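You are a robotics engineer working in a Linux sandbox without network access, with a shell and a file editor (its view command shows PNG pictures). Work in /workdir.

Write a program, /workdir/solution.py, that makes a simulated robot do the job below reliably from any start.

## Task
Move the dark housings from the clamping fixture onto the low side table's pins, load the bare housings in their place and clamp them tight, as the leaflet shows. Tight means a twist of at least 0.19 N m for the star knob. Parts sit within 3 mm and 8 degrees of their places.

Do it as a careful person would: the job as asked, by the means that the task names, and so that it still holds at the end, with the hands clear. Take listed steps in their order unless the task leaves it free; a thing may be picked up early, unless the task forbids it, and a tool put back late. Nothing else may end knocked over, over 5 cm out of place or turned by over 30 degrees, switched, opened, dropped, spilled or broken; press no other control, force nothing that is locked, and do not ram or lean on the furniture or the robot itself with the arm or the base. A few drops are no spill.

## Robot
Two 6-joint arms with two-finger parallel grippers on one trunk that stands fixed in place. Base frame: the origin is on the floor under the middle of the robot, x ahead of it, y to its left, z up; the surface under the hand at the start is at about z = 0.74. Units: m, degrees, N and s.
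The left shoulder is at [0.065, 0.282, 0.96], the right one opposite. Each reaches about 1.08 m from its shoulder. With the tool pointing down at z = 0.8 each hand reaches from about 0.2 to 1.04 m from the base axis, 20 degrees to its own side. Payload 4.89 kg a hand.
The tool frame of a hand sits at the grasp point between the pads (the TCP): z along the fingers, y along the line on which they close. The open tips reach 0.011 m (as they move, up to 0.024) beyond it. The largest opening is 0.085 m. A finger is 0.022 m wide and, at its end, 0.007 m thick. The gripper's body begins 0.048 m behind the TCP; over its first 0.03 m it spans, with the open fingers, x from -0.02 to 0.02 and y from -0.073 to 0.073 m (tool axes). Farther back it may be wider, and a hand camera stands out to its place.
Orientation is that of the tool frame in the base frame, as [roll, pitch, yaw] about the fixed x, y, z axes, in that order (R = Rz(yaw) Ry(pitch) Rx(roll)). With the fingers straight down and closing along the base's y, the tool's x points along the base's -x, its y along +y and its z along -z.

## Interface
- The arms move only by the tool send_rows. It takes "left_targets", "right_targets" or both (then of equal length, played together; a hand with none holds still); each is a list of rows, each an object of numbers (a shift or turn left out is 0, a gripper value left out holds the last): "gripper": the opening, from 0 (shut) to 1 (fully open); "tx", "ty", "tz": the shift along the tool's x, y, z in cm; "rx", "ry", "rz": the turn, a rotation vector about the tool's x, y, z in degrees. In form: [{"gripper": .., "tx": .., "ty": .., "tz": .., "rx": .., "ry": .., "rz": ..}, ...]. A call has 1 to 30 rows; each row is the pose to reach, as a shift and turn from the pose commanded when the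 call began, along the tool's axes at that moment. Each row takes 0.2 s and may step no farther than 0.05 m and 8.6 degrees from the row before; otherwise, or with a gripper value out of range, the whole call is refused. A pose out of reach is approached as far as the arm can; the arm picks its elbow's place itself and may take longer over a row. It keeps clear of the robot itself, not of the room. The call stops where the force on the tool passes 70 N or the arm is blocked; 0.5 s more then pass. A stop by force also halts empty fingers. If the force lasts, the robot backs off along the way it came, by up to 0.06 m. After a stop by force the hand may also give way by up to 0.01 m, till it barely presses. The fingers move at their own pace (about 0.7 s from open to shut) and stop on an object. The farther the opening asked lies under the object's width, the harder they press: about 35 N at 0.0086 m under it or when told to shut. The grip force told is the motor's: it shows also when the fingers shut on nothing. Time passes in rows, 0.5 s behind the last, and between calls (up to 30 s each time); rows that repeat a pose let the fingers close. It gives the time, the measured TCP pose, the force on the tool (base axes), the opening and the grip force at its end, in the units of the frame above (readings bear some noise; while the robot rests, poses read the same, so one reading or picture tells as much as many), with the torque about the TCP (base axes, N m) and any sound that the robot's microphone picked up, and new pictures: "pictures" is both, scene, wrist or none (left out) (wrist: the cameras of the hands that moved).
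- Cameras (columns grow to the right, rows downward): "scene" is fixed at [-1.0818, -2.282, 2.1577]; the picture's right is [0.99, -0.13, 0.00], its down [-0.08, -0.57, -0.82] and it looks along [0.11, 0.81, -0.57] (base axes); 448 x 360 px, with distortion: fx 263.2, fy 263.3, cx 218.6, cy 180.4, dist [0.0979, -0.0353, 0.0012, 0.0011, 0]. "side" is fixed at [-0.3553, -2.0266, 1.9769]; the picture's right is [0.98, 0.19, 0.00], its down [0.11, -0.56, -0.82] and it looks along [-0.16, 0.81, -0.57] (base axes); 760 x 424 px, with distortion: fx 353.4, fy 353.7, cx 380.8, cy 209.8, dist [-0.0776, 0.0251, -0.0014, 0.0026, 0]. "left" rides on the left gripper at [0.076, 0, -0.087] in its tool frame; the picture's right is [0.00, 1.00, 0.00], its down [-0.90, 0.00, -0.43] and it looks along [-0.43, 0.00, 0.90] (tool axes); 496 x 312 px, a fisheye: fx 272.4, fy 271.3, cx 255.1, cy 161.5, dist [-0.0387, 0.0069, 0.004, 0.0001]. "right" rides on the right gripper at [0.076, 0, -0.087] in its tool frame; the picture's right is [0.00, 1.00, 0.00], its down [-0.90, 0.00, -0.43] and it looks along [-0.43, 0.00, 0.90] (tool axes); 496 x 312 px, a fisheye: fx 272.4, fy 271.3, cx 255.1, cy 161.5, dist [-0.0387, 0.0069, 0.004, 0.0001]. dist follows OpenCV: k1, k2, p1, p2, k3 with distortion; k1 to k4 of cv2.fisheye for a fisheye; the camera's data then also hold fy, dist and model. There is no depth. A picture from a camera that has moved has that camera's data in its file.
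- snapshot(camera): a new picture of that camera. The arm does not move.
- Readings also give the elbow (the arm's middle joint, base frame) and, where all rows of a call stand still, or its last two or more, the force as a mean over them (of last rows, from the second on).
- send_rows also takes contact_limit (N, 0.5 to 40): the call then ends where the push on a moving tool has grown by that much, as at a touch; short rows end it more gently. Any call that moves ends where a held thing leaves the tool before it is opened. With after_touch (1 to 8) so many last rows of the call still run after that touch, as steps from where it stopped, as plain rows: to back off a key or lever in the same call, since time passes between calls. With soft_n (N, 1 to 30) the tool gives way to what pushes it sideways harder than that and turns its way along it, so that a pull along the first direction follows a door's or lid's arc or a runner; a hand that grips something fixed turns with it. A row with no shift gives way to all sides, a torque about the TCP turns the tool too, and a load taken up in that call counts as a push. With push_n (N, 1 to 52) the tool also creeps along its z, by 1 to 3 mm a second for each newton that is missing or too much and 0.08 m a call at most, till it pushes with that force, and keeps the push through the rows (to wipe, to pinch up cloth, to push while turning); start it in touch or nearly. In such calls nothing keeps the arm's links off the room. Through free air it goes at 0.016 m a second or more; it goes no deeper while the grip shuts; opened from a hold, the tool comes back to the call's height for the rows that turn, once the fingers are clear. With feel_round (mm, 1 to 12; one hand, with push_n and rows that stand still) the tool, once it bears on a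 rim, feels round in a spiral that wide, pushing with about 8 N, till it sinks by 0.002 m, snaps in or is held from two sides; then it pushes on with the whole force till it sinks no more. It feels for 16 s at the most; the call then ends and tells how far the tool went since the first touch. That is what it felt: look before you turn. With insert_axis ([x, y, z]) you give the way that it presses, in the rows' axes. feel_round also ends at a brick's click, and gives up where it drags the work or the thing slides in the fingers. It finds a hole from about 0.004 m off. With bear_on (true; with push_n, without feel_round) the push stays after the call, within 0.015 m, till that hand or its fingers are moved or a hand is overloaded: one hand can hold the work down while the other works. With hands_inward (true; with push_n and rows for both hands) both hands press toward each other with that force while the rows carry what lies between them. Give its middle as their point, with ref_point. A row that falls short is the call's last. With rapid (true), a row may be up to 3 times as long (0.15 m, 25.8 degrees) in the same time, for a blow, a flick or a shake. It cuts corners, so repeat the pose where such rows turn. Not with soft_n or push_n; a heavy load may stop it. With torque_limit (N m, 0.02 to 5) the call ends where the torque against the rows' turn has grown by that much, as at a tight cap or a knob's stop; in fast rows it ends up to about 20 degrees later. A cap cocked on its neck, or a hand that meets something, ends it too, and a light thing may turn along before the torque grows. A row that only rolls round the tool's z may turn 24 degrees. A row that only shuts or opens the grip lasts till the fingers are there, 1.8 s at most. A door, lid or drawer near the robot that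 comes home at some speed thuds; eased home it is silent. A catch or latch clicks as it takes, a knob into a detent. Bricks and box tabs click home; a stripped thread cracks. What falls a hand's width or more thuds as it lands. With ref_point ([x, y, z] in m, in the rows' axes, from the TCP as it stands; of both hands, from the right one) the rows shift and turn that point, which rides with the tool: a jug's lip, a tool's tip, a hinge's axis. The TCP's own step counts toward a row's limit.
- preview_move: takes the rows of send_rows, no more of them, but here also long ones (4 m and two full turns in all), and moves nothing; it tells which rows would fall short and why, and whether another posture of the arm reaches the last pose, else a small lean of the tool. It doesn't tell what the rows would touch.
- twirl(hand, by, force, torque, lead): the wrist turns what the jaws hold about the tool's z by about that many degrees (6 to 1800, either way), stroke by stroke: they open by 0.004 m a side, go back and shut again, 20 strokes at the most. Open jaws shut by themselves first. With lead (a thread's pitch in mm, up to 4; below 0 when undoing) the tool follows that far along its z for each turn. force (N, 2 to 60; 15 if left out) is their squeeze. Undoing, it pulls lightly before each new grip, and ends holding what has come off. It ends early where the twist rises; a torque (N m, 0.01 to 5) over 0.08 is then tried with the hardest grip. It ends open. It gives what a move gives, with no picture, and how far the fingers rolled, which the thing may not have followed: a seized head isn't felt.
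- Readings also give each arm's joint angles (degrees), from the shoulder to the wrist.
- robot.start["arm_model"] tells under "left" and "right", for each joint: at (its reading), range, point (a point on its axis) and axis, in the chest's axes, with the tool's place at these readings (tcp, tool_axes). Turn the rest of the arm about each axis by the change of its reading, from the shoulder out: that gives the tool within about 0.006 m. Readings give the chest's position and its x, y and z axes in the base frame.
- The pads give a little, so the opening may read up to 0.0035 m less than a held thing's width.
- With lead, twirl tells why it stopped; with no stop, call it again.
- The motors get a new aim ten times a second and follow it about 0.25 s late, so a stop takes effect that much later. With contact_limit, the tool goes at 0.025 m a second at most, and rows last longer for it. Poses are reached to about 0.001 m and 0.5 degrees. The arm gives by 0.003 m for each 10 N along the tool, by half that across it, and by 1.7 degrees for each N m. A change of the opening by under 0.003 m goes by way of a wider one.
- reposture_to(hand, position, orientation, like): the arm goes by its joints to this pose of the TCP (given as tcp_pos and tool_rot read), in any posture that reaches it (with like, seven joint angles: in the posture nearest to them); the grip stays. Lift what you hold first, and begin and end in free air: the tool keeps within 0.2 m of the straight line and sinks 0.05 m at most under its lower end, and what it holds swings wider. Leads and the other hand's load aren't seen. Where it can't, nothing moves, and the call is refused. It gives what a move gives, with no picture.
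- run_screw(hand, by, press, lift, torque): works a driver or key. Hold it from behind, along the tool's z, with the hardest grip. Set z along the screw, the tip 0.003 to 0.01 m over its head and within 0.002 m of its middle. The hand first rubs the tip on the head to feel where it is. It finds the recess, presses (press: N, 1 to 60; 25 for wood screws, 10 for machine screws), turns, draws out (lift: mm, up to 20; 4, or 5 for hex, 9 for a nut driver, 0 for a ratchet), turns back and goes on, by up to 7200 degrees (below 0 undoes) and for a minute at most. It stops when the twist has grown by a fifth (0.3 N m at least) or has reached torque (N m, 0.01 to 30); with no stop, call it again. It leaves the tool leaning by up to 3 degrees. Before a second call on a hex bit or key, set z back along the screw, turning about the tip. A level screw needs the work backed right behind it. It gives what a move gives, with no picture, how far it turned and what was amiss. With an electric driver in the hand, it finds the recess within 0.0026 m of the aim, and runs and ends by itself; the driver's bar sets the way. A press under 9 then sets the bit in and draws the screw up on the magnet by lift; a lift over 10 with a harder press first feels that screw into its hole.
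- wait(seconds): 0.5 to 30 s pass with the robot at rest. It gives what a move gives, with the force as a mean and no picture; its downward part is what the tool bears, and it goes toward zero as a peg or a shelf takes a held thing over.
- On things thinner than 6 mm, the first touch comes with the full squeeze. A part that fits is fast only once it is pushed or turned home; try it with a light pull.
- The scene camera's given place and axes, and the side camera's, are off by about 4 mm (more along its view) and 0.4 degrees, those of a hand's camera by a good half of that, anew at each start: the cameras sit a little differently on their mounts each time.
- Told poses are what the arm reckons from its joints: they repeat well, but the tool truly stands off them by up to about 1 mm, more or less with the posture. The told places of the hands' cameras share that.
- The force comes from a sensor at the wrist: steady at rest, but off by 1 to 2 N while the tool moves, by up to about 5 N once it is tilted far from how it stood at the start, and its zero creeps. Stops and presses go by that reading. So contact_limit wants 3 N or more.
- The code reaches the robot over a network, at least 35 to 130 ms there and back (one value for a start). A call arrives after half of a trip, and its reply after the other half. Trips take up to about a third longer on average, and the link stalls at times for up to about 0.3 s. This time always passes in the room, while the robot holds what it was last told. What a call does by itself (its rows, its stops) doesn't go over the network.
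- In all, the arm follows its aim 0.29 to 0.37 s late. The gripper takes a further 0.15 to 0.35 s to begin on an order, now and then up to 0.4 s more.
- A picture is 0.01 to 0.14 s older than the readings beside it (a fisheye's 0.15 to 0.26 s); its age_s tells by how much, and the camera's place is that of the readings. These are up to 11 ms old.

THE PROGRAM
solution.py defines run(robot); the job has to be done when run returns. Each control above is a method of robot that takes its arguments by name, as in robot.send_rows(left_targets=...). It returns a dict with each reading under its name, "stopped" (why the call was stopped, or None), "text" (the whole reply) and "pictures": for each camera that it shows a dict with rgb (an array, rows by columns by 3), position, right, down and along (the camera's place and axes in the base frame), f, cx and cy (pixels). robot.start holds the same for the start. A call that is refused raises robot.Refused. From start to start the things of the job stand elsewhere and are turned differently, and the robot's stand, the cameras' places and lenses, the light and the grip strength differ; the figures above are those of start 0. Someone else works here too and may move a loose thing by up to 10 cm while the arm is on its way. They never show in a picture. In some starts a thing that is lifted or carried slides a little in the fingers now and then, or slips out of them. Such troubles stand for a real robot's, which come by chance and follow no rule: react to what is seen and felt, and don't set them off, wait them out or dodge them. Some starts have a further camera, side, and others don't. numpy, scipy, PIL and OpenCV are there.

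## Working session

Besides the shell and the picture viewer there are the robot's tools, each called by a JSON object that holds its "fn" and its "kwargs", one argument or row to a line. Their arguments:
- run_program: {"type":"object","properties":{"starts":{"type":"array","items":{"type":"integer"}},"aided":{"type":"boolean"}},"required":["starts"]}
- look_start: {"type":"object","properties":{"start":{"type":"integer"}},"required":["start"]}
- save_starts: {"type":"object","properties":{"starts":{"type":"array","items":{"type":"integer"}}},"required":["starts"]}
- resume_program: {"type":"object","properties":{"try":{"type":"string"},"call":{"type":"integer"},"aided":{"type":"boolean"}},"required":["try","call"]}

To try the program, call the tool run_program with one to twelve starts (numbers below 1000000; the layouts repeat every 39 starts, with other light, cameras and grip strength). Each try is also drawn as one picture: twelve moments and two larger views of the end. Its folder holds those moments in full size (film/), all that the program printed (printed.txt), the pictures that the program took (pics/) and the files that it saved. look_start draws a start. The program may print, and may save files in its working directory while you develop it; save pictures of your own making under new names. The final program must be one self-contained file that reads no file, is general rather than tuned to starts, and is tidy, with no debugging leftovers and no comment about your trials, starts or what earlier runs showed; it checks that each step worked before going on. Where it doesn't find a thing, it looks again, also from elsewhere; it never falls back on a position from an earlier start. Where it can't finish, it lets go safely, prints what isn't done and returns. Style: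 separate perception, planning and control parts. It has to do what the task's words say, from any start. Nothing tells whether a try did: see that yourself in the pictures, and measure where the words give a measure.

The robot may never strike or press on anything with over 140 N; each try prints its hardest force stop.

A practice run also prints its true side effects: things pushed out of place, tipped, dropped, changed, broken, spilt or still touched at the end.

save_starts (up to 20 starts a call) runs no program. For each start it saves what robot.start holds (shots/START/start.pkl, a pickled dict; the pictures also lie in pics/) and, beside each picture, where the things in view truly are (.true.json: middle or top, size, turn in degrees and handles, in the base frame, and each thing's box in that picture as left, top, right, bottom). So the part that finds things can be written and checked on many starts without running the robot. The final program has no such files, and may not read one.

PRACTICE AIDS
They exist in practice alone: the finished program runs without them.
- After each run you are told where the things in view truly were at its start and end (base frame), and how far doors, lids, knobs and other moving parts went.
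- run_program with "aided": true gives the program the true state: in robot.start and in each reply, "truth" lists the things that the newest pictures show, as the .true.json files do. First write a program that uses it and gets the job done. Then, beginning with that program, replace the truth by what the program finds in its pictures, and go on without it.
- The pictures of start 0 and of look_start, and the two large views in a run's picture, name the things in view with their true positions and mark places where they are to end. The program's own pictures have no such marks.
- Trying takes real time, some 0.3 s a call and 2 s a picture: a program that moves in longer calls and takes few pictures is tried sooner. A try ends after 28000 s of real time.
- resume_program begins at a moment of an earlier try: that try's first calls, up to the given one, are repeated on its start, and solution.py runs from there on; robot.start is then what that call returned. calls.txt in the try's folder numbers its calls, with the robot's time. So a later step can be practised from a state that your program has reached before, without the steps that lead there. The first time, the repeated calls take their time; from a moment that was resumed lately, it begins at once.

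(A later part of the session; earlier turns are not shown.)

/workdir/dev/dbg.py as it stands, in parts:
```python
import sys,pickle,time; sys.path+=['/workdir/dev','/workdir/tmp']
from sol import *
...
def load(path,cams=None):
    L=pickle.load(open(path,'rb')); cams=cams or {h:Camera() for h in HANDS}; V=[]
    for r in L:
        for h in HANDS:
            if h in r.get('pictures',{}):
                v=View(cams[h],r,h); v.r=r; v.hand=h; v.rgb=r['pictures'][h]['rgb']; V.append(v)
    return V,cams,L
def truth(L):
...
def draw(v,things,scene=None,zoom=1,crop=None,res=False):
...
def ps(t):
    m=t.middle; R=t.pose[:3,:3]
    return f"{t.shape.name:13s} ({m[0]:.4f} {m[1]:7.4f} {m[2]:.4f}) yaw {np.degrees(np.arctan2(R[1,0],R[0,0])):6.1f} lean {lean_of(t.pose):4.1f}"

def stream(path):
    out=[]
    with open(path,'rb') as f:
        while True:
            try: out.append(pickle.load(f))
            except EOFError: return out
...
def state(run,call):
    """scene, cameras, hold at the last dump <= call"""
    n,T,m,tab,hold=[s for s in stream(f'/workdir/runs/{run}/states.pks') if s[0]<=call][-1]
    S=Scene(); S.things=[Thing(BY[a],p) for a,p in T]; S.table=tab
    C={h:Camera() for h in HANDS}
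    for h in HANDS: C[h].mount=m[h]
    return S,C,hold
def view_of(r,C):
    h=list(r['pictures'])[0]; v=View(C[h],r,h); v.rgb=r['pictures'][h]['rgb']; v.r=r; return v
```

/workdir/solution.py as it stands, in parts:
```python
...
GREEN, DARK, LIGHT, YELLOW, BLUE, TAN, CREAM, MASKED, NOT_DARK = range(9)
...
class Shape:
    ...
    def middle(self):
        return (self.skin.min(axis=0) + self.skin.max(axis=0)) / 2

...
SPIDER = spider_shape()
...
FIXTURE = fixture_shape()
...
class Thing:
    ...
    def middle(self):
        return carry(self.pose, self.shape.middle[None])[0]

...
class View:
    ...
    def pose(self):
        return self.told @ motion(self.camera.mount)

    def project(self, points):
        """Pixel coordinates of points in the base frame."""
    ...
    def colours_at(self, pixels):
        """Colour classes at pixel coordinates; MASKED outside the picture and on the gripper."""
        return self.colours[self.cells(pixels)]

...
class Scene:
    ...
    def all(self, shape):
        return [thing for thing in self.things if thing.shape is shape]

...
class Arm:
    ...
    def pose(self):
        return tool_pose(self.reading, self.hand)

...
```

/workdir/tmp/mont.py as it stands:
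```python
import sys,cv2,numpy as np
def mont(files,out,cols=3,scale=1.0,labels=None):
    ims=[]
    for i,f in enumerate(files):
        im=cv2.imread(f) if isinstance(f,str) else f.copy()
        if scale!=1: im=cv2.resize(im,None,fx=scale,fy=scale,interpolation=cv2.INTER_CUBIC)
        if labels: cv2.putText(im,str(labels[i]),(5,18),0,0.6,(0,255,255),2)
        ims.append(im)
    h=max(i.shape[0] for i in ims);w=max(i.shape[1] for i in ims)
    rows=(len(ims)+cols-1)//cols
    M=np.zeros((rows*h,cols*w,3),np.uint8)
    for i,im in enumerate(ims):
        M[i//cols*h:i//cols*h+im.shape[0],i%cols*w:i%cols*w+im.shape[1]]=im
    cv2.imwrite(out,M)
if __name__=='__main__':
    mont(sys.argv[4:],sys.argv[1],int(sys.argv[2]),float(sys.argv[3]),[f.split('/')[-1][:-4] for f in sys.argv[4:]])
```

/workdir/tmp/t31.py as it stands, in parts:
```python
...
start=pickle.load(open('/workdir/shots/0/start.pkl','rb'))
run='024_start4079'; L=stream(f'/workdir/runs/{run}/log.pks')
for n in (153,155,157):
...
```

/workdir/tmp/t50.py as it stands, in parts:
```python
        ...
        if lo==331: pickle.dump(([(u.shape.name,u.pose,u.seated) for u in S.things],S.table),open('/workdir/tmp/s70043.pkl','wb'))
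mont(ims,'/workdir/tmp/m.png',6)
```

{"fn": "run_program", "kwargs": {
  "starts": [70043,7001,7002,7003,7004,7005,7006,7007,8001,8002,8003,8004],
  "aided": true
}}

```text
start 70043: the program ran to its end; ended at 1029 s after 374 calls; force stops 0; side effects: none; picture: runs/031_start70043/film.png
truly, at the start (base frame, m): small bare housing middle [0.729, -0.011, 0.782], turned 171.0 degrees; small dark housing middle [0.43, -0.137, 0.782], turned 50.0 degrees; small bare housing middle [0.653, 0.121, 0.782], turned -97.0 degrees; small dark housing middle [0.707, -0.162, 0.79], turned 15.0 degrees; small bare housing middle [0.448, 0.254, 0.782], turned -135.0 degrees; small dark housing middle [0.525, -0.098, 0.808], turned 90.0 degrees; small bare housing middle [0.51, 0.028, 0.782], turned -143.0 degrees; small dark housing middle [0.749, -0.319, 0.782], turned -25.0 degrees; clamp spider middle [0.669, 0.334, 0.75], turned 146.0 degrees; star knob middle [0.551, -0.674, 0.75], turned 67.0 degrees
truly, at the end (base frame, m): small bare housing middle [0.625, -0.098, 0.808], turned 90.0 degrees; small dark housing middle [0.547, -0.375, 0.851], turned -90.0 degrees; small bare housing middle [0.625, -0.202, 0.808], turned -90.0 degrees; small dark housing middle [0.643, -0.493, 0.851], turned -90.0 degrees; small bare housing middle [0.525, -0.202, 0.808], turned -90.0 degrees; small dark housing middle [0.643, -0.375, 0.851], turned -90.0 degrees; small bare housing middle [0.525, -0.098, 0.808], turned 90.0 degrees; small dark housing middle [0.547, -0.493, 0.851], turned -90.0 degrees; clamp spider middle [0.575, -0.15, 0.86], turned 90.0 degrees; star knob middle [0.575, -0.15, 0.88], turned 90.0 degrees
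Trouble: the dark housing isn't where it was expected.
Done: all parts are seated, and the star knob has borne a twist of 0.38 N m.
cpu 63s

start 7001: the program ran to its end; ended at 983 s after 388 calls; force stops 0; side effects: none; picture: runs/031_start7001/film.png
truly, at the start (base frame, m): small bare housing middle [0.484, 0.04, 0.782], turned 61.0 degrees; small dark housing middle [0.728, -0.193, 0.782], turned 130.0 degrees; small bare housing middle [0.801, 0.148, 0.782], turned 161.0 degrees; small dark housing middle [0.707, -0.05, 0.79], turned -178.0 degrees; small bare housing middle [0.408, -0.089, 0.782], turned -47.0 degrees; small dark housing middle [0.44, -0.188, 0.79], turned -179.0 degrees; small bare housing middle [0.671, 0.132, 0.782], turned 45.0 degrees; small dark housing middle [0.447, -0.355, 0.782], turned 107.0 degrees; clamp spider middle [0.67, 0.327, 0.75], turned 178.0 degrees; star knob middle [0.488, -0.671, 0.75], turned -45.0 degrees
truly, at the end (base frame, m): small bare housing middle [0.525, -0.098, 0.808], turned 90.0 degrees; small dark housing middle [0.643, -0.375, 0.851], turned -90.0 degrees; small bare housing middle [0.525, -0.202, 0.808], turned -90.0 degrees; small dark housing middle [0.643, -0.493, 0.851], turned -90.0 degrees; small bare housing middle [0.625, -0.202, 0.808], turned -90.0 degrees; small dark housing middle [0.547, -0.375, 0.851], turned -90.0 degrees; small bare housing middle [0.625, -0.098, 0.808], turned 90.0 degrees; small dark housing middle [0.547, -0.493, 0.851], turned -90.0 degrees; clamp spider middle [0.651, -0.272, 0.78], turned -170.0 degrees; star knob middle [0.488, -0.671, 0.75], turned -45.0 degrees
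Trouble: the dark housing isn't where it was expected.
Trouble: dropped.
Trouble: no grip on the spider is free.
Trouble: no grip on the spider is free.
Trouble: no grip on the spider is free.
Trouble: no grip on the spider is free.
Trouble: no grip on the spider is free.
Trouble: no grip on the spider is free.
Trouble: no grip on the spider is free.
Trouble: no grip on the spider is free.
Trouble: no grip on the spider is free.
Trouble: no grip on the spider is free.
Not done: put the spider onto the post; put the star knob onto the stud; tighten the star knob.
cpu 92s

start 7002: the program ran to its end; ended at 1788 s after 695 calls; force stops 0; side effects: none; picture: runs/031_start7002/film.png
truly, at the start (base frame, m): small bare housing middle [0.745, 0.017, 0.782], turned 33.0 degrees; small dark housing middle [0.758, -0.14, 0.782], turned -104.0 degrees; small bare housing middle [0.777, 0.212, 0.782], turned 178.0 degrees; small dark housing middle [0.781, -0.368, 0.782], turned -91.0 degrees; small bare housing middle [0.496, -0.033, 0.782], turned -11.0 degrees; small dark housing middle [0.473, -0.122, 0.766], turned 74.0 degrees; small bare housing middle [0.576, 0.052, 0.782], turned -1.0 degrees; small dark housing middle [0.511, -0.418, 0.782], turned -44.0 degrees; clamp spider middle [0.563, 0.221, 0.75], turned 90.0 degrees; star knob middle [0.472, -0.678, 0.75], turned 112.0 degrees
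truly, at the end (base frame, m): small bare housing middle [0.575, -0.148, 0.808], turned 90.0 degrees; small dark housing middle [0.693, -0.425, 0.851], turned -90.0 degrees; small bare housing middle [0.675, -0.148, 0.808], turned 90.0 degrees; small dark housing middle [0.693, -0.543, 0.851], turned -90.0 degrees; small bare housing middle [0.675, -0.252, 0.808], turned -90.0 degrees; small dark housing middle [0.597, -0.425, 0.851], turned -90.0 degrees; small bare housing middle [0.575, -0.252, 0.808], turned -90.0 degrees; small dark housing middle [0.597, -0.543, 0.851], turned -90.0 degrees; clamp spider middle [0.241, -0.19, 0.75], turned -125.0 degrees; star knob middle [0.472, -0.678, 0.75], turned 112.0 degrees
Trouble: the dark housing isn't where it was expected.
Trouble: the right hand didn't get through: stopped in row 6 (right hand): the held thing left the tool; the commanded pose is now the measured one.
Trouble: the spider isn't where it was expected.
Trouble: dropped.
Trouble: the right hand didn't get through: stopped in row 10 (right hand): the held thing left the tool; the commanded pose is now the measured one.
Trouble: no spider is in sight.
Trouble: no spider is in sight.
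Trouble: no spider is in sight.
Not done: put the spider onto the post; put the star knob onto the stud; tighten the star knob.
cpu 184s

start 7003: the program ran to its end; ended at 1271 s after 529 calls; force stops 0; side effects: none; picture: runs/031_start7003/film.png
truly, at the start (base frame, m): small bare housing middle [0.433, -0.188, 0.782], turned 149.0 degrees; small dark housing middle [0.708, -0.174, 0.788], turned 151.0 degrees; small bare housing middle [0.784, -0.039, 0.782], turned 15.0 degrees; small dark housing middle [0.451, -0.476, 0.782], turned 94.0 degrees; small bare housing middle [0.569, -0.099, 0.782], turned 49.0 degrees; small dark housing middle [0.737, -0.368, 0.766], turned 93.0 degrees; small bare housing middle [0.741, 0.128, 0.782], turned 88.0 degrees; small dark housing middle [0.418, -0.308, 0.766], turned 89.0 degrees; clamp spider middle [0.563, 0.156, 0.75], turned 104.0 degrees; star knob middle [0.737, -0.485, 0.75], turned 87.0 degrees
truly, at the end (base frame, m): small bare housing middle [0.625, -0.248, 0.808], turned 90.0 degrees; small dark housing middle [0.643, -0.525, 0.851], turned -90.0 degrees; small bare housing middle [0.525, -0.352, 0.808], turned -90.0 degrees; small dark housing middle [0.547, -0.643, 0.851], turned -90.0 degrees; small bare housing middle [0.525, -0.248, 0.808], turned 90.0 degrees; small dark housing middle [0.643, -0.643, 0.851], turned -90.0 degrees; small bare housing middle [0.625, -0.352, 0.808], turned -89.0 degrees; small dark housing middle [0.547, -0.525, 0.851], turned -90.0 degrees; clamp spider middle [0.566, -0.42, 0.764], turned 36.0 degrees; star knob middle [0.769, -0.118, 0.75], turned 90.0 degrees
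Trouble: dropped.
Trouble: the spider isn't where it was expected.
Trouble: dropped.
Trouble: the fingers shut to 0 mm on the star knob.
Trouble: no grip on the spider is free.
Trouble: no grip on the spider is free.
Trouble: no grip on the spider is free.
Trouble: no grip on the spider is free.
Trouble: no grip on the spider is free.
Trouble: no grip on the spider is free.
Trouble: no grip on the spider is free.
Trouble: no grip on the spider is free.
Not done: put the spider onto the post; put the star knob onto the stud; tighten the star knob.
cpu 116s

start 7004: the program ran to its end; ended at 1292 s after 558 calls; force stops 0; side effects: none; picture: runs/031_start7004/film.png
truly, at the start (base frame, m): small bare housing middle [0.608, 0.025, 0.782], turned 17.0 degrees; small dark housing middle [0.769, -0.083, 0.782], turned -95.0 degrees; small bare housing middle [0.782, 0.036, 0.782], turned 79.0 degrees; small dark housing middle [0.57, -0.399, 0.766], turned 88.0 degrees; small bare housing middle [0.889, -0.204, 0.782], turned -85.0 degrees; small dark housing middle [0.872, -0.365, 0.766], turned -89.0 degrees; small bare housing middle [0.568, -0.158, 0.782], turned -126.0 degrees; small dark housing middle [0.878, -0.508, 0.782], turned 119.0 degrees; clamp spider middle [0.836, 0.204, 0.75], turned -36.0 degrees; star knob middle [0.759, -0.763, 0.75], turned 4.0 degrees
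truly, at the end (base frame, m): small bare housing middle [0.675, -0.352, 0.808], turned -90.0 degrees; small dark housing middle [0.793, -0.525, 0.851], turned -90.0 degrees; small bare housing middle [0.775, -0.248, 0.808], turned 89.0 degrees; small dark housing middle [0.697, -0.525, 0.851], turned -90.0 degrees; small bare housing middle [0.775, -0.352, 0.808], turned -90.0 degrees; small dark housing middle [0.697, -0.643, 0.851], turned -90.0 degrees; small bare housing middle [0.675, -0.248, 0.808], turned 90.0 degrees; small dark housing middle [0.793, -0.643, 0.851], turned -90.0 degrees; clamp spider middle [0.84, -0.24, 0.751], turned 3.0 degrees; star knob middle [0.759, -0.763, 0.75], turned 4.0 degrees
Trouble: the bare housing isn't where it was expected.
Trouble: dropped.
Trouble: there is no room to grip the spider.
Trouble: no grip on the spider is free.
Trouble: no grip on the spider is free.
Trouble: dropped.
Trouble: no grip on the spider is free.
Trouble: no grip on the spider is free.
Trouble: no grip on the spider is free.
Trouble: no grip on the spider is free.
Trouble: no grip on the spider is free.
Trouble: no grip on the spider is free.
Trouble: no grip on the spider is free.
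Trouble: no grip on the spider is free.
Trouble: no grip on the spider is free.
Trouble: no grip on the spider is free.
Not done: put the spider onto the post; put the star knob onto the stud; tighten the star knob.
cpu 124s

start 7005: the program ran to its end; ended at 1371 s after 493 calls; force stops 0; side effects: none; picture: runs/031_start7005/film.png
truly, at the start (base frame, m): small bare housing middle [0.625, -0.072, 0.782], turned -31.0 degrees; small dark housing middle [0.73, -0.302, 0.782], turned -69.0 degrees; small bare housing middle [0.865, 0.009, 0.782], turned -108.0 degrees; small dark housing middle [0.566, -0.341, 0.796], turned 77.0 degrees; small bare housing middle [0.442, -0.096, 0.782], turned -179.0 degrees; small dark housing middle [0.42, -0.269, 0.766], turned -55.0 degrees; small bare housing middle [0.548, 0.031, 0.782], turned -13.0 degrees; small dark housing middle [0.419, -0.391, 0.766], turned -49.0 degrees; clamp spider middle [0.729, 0.089, 0.75], turned -68.0 degrees; star knob middle [0.627, -0.73, 0.75], turned -100.0 degrees; leaflet middle [0.912, -0.303, 0.873], turned -88.0 degrees
truly, at the end (base frame, m): small bare housing middle [0.525, -0.302, 0.808], turned -90.0 degrees; small dark housing middle [0.643, -0.475, 0.851], turned -90.0 degrees; small bare housing middle [0.45, -0.171, 0.768], turned 10.0 degrees; small dark housing middle [0.547, -0.593, 0.851], turned -90.0 degrees; small bare housing middle [0.625, -0.198, 0.808], turned 90.0 degrees; small dark housing middle [0.547, -0.475, 0.851], turned -90.0 degrees; small bare housing middle [0.625, -0.302, 0.808], turned -89.0 degrees; small dark housing middle [0.644, -0.593, 0.851], turned -90.0 degrees; clamp spider middle [0.729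, 0.089, 0.75], turned -68.0 degrees; star knob middle [0.627, -0.73, 0.75], turned -100.0 degrees
Trouble: the bare housing has slipped out.
Trouble: the bare housing is caught.
Trouble: no bare housing is in sight.
Trouble: no bare housing is in sight.
Not done: load the bare housings onto the fixture's pins; put the spider onto the post; put the star knob onto the stud; tighten the star knob.
cpu 238s

start 7006: the program ran to its end; ended at 1882 s after 680 calls; force stops 0; side effects: none; picture: runs/031_start7006/film.png
truly, at the start (base frame, m): small bare housing middle [0.833, 0.006, 0.782], turned -8.0 degrees; small dark housing middle [0.725, -0.098, 0.808], turned 90.0 degrees; small bare housing middle [0.782, 0.111, 0.782], turned 59.0 degrees; small dark housing middle [0.725, -0.202, 0.808], turned -90.0 degrees; small bare housing middle [0.552, -0.109, 0.782], turned 68.0 degrees; small dark housing middle [0.847, -0.2, 0.782], turned 27.0 degrees; small bare housing middle [0.505, 0.052, 0.782], turned 168.0 degrees; small dark housing middle [0.825, -0.332, 0.782], turned -91.0 degrees; clamp spider middle [0.825, 0.282, 0.75], turned -5.0 degrees; star knob middle [0.46, -0.239, 0.75], turned -53.0 degrees
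truly, at the end (base frame, m): small bare housing middle [0.725, -0.202, 0.808], turned -90.0 degrees; small dark housing middle [0.647, -0.375, 0.851], turned -90.0 degrees; small bare housing middle [0.725, -0.098, 0.808], turned 90.0 degrees; small dark housing middle [0.743, -0.375, 0.851], turned -90.0 degrees; small bare housing middle [0.621, 0.092, 0.782], turned 90.0 degrees; small dark housing middle [0.647, -0.493, 0.851], turned -90.0 degrees; small bare housing middle [0.625, -0.202, 0.808], turned -90.0 degrees; small dark housing middle [0.743, -0.493, 0.851], turned -90.0 degrees; clamp spider middle [0.694, -0.153, 0.826], turned -90.0 degrees; star knob middle [0.46, -0.239, 0.75], turned -53.0 degrees
Trouble: dropped.
Trouble: dropped.
Trouble: the bare housing has no way out.
Trouble: there is no room to grip the bare housing.
Trouble: no grip on the spider is free.
Trouble: no grip on the spider is free.
Trouble: no grip on the spider is free.
Not done: load the bare housings onto the fixture's pins; put the spider onto the post; put the star knob onto the stud; tighten the star knob.
cpu 4497s

start 7007: the program ran to its end; ended at 794 s after 346 calls; force stops 0; side effects: none; picture: runs/031_start7007/film.png
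truly, at the start (base frame, m): small bare housing middle [0.503, -0.113, 0.782], turned 49.0 degrees; small dark housing middle [0.529, -0.375, 0.782], turned 97.0 degrees; small bare housing middle [0.776, -0.083, 0.782], turned -130.0 degrees; small dark housing middle [0.807, -0.4, 0.79], turned -178.0 degrees; small bare housing middle [0.606, 0.096, 0.782], turned -133.0 degrees; small dark housing middle [0.807, -0.21, 0.782], turned -47.0 degrees; small bare housing middle [0.597, -0.011, 0.782], turned -7.0 degrees; small dark housing middle [0.625, -0.352, 0.808], turned -90.0 degrees; clamp spider middle [0.78, 0.07, 0.75], turned 98.0 degrees
truly, at the end (base frame, m): small bare housing middle [0.625, -0.247, 0.808], turned 90.0 degrees; small dark housing middle [0.647, -0.642, 0.851], turned -90.0 degrees; small bare housing middle [0.726, -0.352, 0.808], turned -90.0 degrees; small dark housing middle [0.647, -0.525, 0.851], turned -90.0 degrees; small bare housing middle [0.725, -0.247, 0.808], turned 90.0 degrees; small dark housing middle [0.743, -0.525, 0.851], turned -90.0 degrees; small bare housing middle [0.625, -0.352, 0.808], turned -90.0 degrees; small dark housing middle [0.743, -0.643, 0.851], turned -90.0 degrees; clamp spider middle [0.83, -0.275, 0.751], turned 87.0 degrees
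Trouble: dropped.
Trouble: no grip on the spider is free.
Trouble: no grip on the spider is free.
Trouble: no grip on the spider is free.
Trouble: no grip on the spider is free.
Trouble: no grip on the spider is free.
Trouble: no grip on the spider is free.
Trouble: no grip on the spider is free.
Trouble: no grip on the spider is free.
Trouble: no grip on the spider is free.
Trouble: no grip on the spider is free.
Not done: put the spider onto the post; put the star knob onto the stud; tighten the star knob.
cpu 49s

start 8001: the program ran to its end; ended at 1897 s after 701 calls; force stops 0; side effects: co bare on the floor; picture: runs/031_start8001/film.png
truly, at the start (base frame, m): small bare housing middle [0.773, -0.159, 0.782], turned -11.0 degrees; small dark housing middle [0.659, 0.08, 0.782], turned -105.0 degrees; small bare housing middle [0.794, 0.029, 0.782], turned -10.0 degrees; small dark housing middle [0.772, -0.303, 0.782], turned -62.0 degrees; small bare housing middle [0.824, 0.199, 0.782], turned 73.0 degrees; small dark housing middle [0.517, -0.425, 0.782], turned 154.0 degrees; small bare housing middle [0.533, -0.022, 0.782], turned 124.0 degrees; small dark housing middle [0.489, -0.164, 0.782], turned 68.0 degrees; clamp spider middle [0.615, 0.235, 0.75], turned 130.0 degrees; star knob middle [0.526, -0.713, 0.75], turned -53.0 degrees
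truly, at the end (base frame, m): small bare housing middle [0.675, -0.252, 0.808], turned -90.0 degrees; small dark housing middle [0.693, -0.543, 0.851], turned -90.0 degrees; small bare housing middle [-0.09, -0.295, 0.026], turned -38.0 degrees; small dark housing middle [0.693, -0.425, 0.851], turned -90.0 degrees; small bare housing middle [0.575, -0.252, 0.808], turned -90.0 degrees; small dark housing middle [0.597, -0.543, 0.851], turned -90.0 degrees; small bare housing middle [0.675, -0.148, 0.808], turned 90.0 degrees; small dark housing middle [0.597, -0.425, 0.851], turned -90.0 degrees; clamp spider middle [0.615, 0.235, 0.75], turned 130.0 degrees; star knob middle [0.526, -0.713, 0.75], turned -53.0 degrees
Trouble: dropped.
Trouble: dropped.
Trouble: dropped.
Trouble: the right hand didn't get through: stopped in row 13 (right hand): the held thing left the tool; the commanded pose is now the measured one.
Trouble: no bare housing is in sight.
Trouble: the bare housing isn't where it was expected.
Trouble: the bare housing isn't where it was expected.
Trouble: no bare housing is in sight.
Not done: load the bare housings onto the fixture's pins; put the spider onto the post; put the star knob onto the stud; tighten the star knob.
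cpu 324s

start 8002: the program ran to its end; ended at 3086 s after 976 calls; force stops 0; side effects: co bare was dropped, not set down; co bare was dropped, not set down; picture: runs/031_start8002/film.png
truly, at the start (base frame, m): small bare housing middle [0.708, 0.005, 0.782], turned 90.0 degrees; small dark housing middle [0.625, -0.048, 0.808], turned 90.0 degrees; small bare housing middle [0.775, 0.139, 0.782], turned -151.0 degrees; small dark housing middle [0.446, -0.287, 0.782], turned -15.0 degrees; small bare housing middle [0.615, 0.089, 0.782], turned 176.0 degrees; small dark housing middle [0.525, -0.048, 0.808], turned 90.0 degrees; small bare housing middle [0.423, -0.124, 0.782], turned 80.0 degrees; small dark housing middle [0.525, -0.152, 0.808], turned -90.0 degrees; clamp spider middle [0.619, 0.343, 0.75], turned 130.0 degrees; star knob middle [0.752, -0.195, 0.75], turned -48.0 degrees
truly, at the end (base frame, m): small bare housing middle [0.525, -0.152, 0.808], turned -90.0 degrees; small dark housing middle [0.643, -0.443, 0.851], turned -90.0 degrees; small bare housing middle [0.625, -0.152, 0.808], turned -90.0 degrees; small dark housing middle [0.547, -0.443, 0.851], turned -90.0 degrees; small bare housing middle [0.577, -0.233, 0.799], turned 82.0 degrees; small dark housing middle [0.547, -0.325, 0.851], turned -90.0 degrees; small bare housing middle [0.525, -0.048, 0.808], turned 90.0 degrees; small dark housing middle [0.643, -0.325, 0.851], turned -90.0 degrees; clamp spider middle [0.619, 0.343, 0.75], turned 130.0 degrees; star knob middle [0.752, -0.195, 0.75], turned -48.0 degrees
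Trouble: dropped.
Trouble: dropped.
Trouble: dropped.
Trouble: the bare housing isn't where it was expected.
Trouble: no bare housing is in sight.
Trouble: no bare housing is in sight.
Trouble: no bare housing is in sight.
Not done: load the bare housings onto the fixture's pins; put the spider onto the post; put the star knob onto the stud; tighten the star knob.
cpu 721s

start 8003: the program ran to its end; ended at 1985 s after 690 calls; force stops 0; side effects: none; picture: runs/031_start8003/film.png
truly, at the start (base frame, m): small bare housing middle [0.421, -0.013, 0.782], turned 89.0 degrees; small dark housing middle [0.465, -0.098, 0.766], turned 108.0 degrees; small bare housing middle [0.767, -0.126, 0.782], turned 175.0 degrees; small dark housing middle [0.774, -0.229, 0.782], turned -95.0 degrees; small bare housing middle [0.835, 0.155, 0.782], turned -86.0 degrees; small dark housing middle [0.74, 0.109, 0.782], turned -81.0 degrees; small bare housing middle [0.554, 0.126, 0.782], turned -4.0 degrees; small dark housing middle [0.478, -0.229, 0.782], turned -19.0 degrees; clamp spider middle [0.592, 0.308, 0.75], turned 10.0 degrees; star knob middle [0.775, -0.626, 0.75], turned 34.0 degrees
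truly, at the end (base frame, m): small bare housing middle [0.575, -0.098, 0.808], turned 90.0 degrees; small dark housing middle [0.597, -0.375, 0.851], turned -90.0 degrees; small bare housing middle [0.575, -0.202, 0.808], turned -90.0 degrees; small dark housing middle [0.693, -0.375, 0.851], turned -90.0 degrees; small bare housing middle [0.593, -0.161, 0.862], turned 29.0 degrees; small dark housing middle [0.693, -0.493, 0.851], turned -90.0 degrees; small bare housing middle [0.624, -0.256, 0.778], turned -26.0 degrees; small dark housing middle [0.597, -0.493, 0.851], turned -90.0 degrees; clamp spider middle [0.592, 0.308, 0.75], turned 10.0 degrees; star knob middle [0.775, -0.626, 0.75], turned 34.0 degrees
Trouble: the right hand didn't get through: stopped in row 3 (right hand): the held thing left the tool; the commanded pose is now the measured one.
Trouble: dropped.
Trouble: dropped.
Trouble: no bare housing is in sight.
Trouble: no bare housing is in sight.
Trouble: no bare housing is in sight.
Not done: load the bare housings onto the fixture's pins; put the spider onto the post; put the star knob onto the stud; tighten the star knob.
cpu 439s

start 8004: the program ran to its end; ended at 1769 s after 696 calls; force stops 0; side effects: none; picture: runs/031_start8004/film.png
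truly, at the start (base frame, m): small bare housing middle [0.85, -0.085, 0.782], turned 87.0 degrees; small dark housing middle [0.713, 0.035, 0.782], turned 178.0 degrees; small bare housing middle [0.881, 0.016, 0.782], turned -4.0 degrees; small dark housing middle [0.884, -0.354, 0.782], turned -54.0 degrees; small bare housing middle [0.572, -0.11, 0.782], turned 33.0 degrees; small dark housing middle [0.91, -0.232, 0.782], turned -88.0 degrees; small bare housing middle [0.847, 0.127, 0.782], turned -44.0 degrees; small dark housing middle [0.724, -0.313, 0.796], turned -94.0 degrees; clamp spider middle [0.533, 0.156, 0.75], turned 27.0 degrees; star knob middle [0.643, -0.726, 0.75], turned 145.0 degrees
truly, at the end (base frame, m): small bare housing middle [0.775, -0.302, 0.808], turned -90.0 degrees; small dark housing middle [0.793, -0.475, 0.851], turned -90.0 degrees; small bare housing middle [0.775, -0.198, 0.808], turned 90.0 degrees; small dark housing middle [0.697, -0.593, 0.851], turned -90.0 degrees; small bare housing middle [0.675, -0.198, 0.808], turned 90.0 degrees; small dark housing middle [0.793, -0.593, 0.851], turned -90.0 degrees; small bare housing middle [0.675, -0.302, 0.808], turned -90.0 degrees; small dark housing middle [0.697, -0.475, 0.851], turned -89.0 degrees; clamp spider middle [0.725, -0.25, 0.86], turned 0.0 degrees; star knob middle [0.725, -0.25, 0.88], turned 150.0 degrees
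Trouble: dropped.
Trouble: dropped.
Trouble: the bare housing isn't where it was expected.
Trouble: dropped.
Trouble: the bare housing isn't where it was expected.
Trouble: the bare housing isn't where it was expected.
Trouble: the bare housing isn't where it was expected.
Trouble: there is no room to grip the bare housing.
Trouble: the bare housing isn't where it was expected.
Done: all parts are seated, and the star knob has borne a twist of 0.38 N m.
cpu 124s
```

```bash
cd /workdir; cp final_v3.py solution.py
cat > tmp/t52.py <<'EOF'
import sys,pickle,time; sys.path+=['/workdir/dev','/workdir/tmp']
from dbg import *
def last(run):
    n,T,m,tab,hold=stream(f'/workdir/runs/{run}/states.pks')[-1]
    return n
ims=[]
for s,name in ((7001,'spider'),(7002,'spider'),(7003,'spider'),(7004,'spider'),(7006,'spider'),(7007,'spider'),(7005,'bare'),(8002,'bare'),(8003,'bare')):
    run=f'031_start{s}'; L=[r for r in stream(f'/workdir/runs/{run}/log.pks') if r['pictures']][-14:]
    S,C,hold=state(run,9999); V=[view_of(r,C) for r in L]; T=[x for x in truth(L) if name in x['name'] and not (name=='bare' and (abs(x['centre'][2]-.808)<.002 and x['tilt']<3))]
    print(s,[(np.round(x['centre'],3).tolist(),x['tilt']) for x in T],'fixture',S.all(FIXTURE)[0].middle[:2].round(3),[ps(t) for t in S.all(SPIDER)] if name=='spider' else '')
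    if not T: continue
    c=np.array(T[-1]['centre']); ok=[v for v in V if v.colours_at(v.project(c))!=MASKED]
    ok=sorted(ok,key=lambda v:np.linalg.norm(v.project(c)-(255,120))+400*np.linalg.norm(v.pose[:3,3]-c))[:2]
    for v in ok:
        im=draw(v,[],[],2,(c,125)); cv2.putText(im,str(s),(5,18),0,.6,(0,255,255),2); ims.append(im.copy())
mont(ims,'/workdir/tmp/m.png',6)
EOF
python3 tmp/t52.py
```

```text
7001 [([0.651, -0.272, 0.78], 152)] fixture [ 0.575 -0.151] ['spider        (0.6512 -0.2708 0.7803) yaw   10.1 lean 151.8']
7002 [([0.241, -0.19, 0.75], 180)] fixture [ 0.625 -0.199] []
7003 [([0.566, -0.42, 0.764], 0)] fixture [ 0.576 -0.302] ['spider        (0.5660 -0.4207 0.7638) yaw   35.6 lean  0.2']
7004 [([0.84, -0.24, 0.751], 175)] fixture [ 0.723 -0.299] ['spider        (0.8375 -0.2391 0.7518) yaw    3.3 lean 175.6']
7006 [([0.694, -0.153, 0.826], 83)] fixture [ 0.675 -0.152] ['spider        (0.7043 -0.1550 0.8251) yaw -149.0 lean 96.8']
7007 [([0.83, -0.275, 0.751], 178)] fixture [ 0.675 -0.3  ] ['spider        (0.8301 -0.2755 0.7511) yaw   -3.0 lean 178.5']
7005 [([0.45, -0.171, 0.768], 91)] fixture [ 0.576 -0.249] 
8002 [([0.577, -0.233, 0.799], 58)] fixture [ 0.575 -0.101] 
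8003 [([0.593, -0.161, 0.862], 56), ([0.624, -0.256, 0.778], 87)] fixture [ 0.626 -0.15 ] 
```

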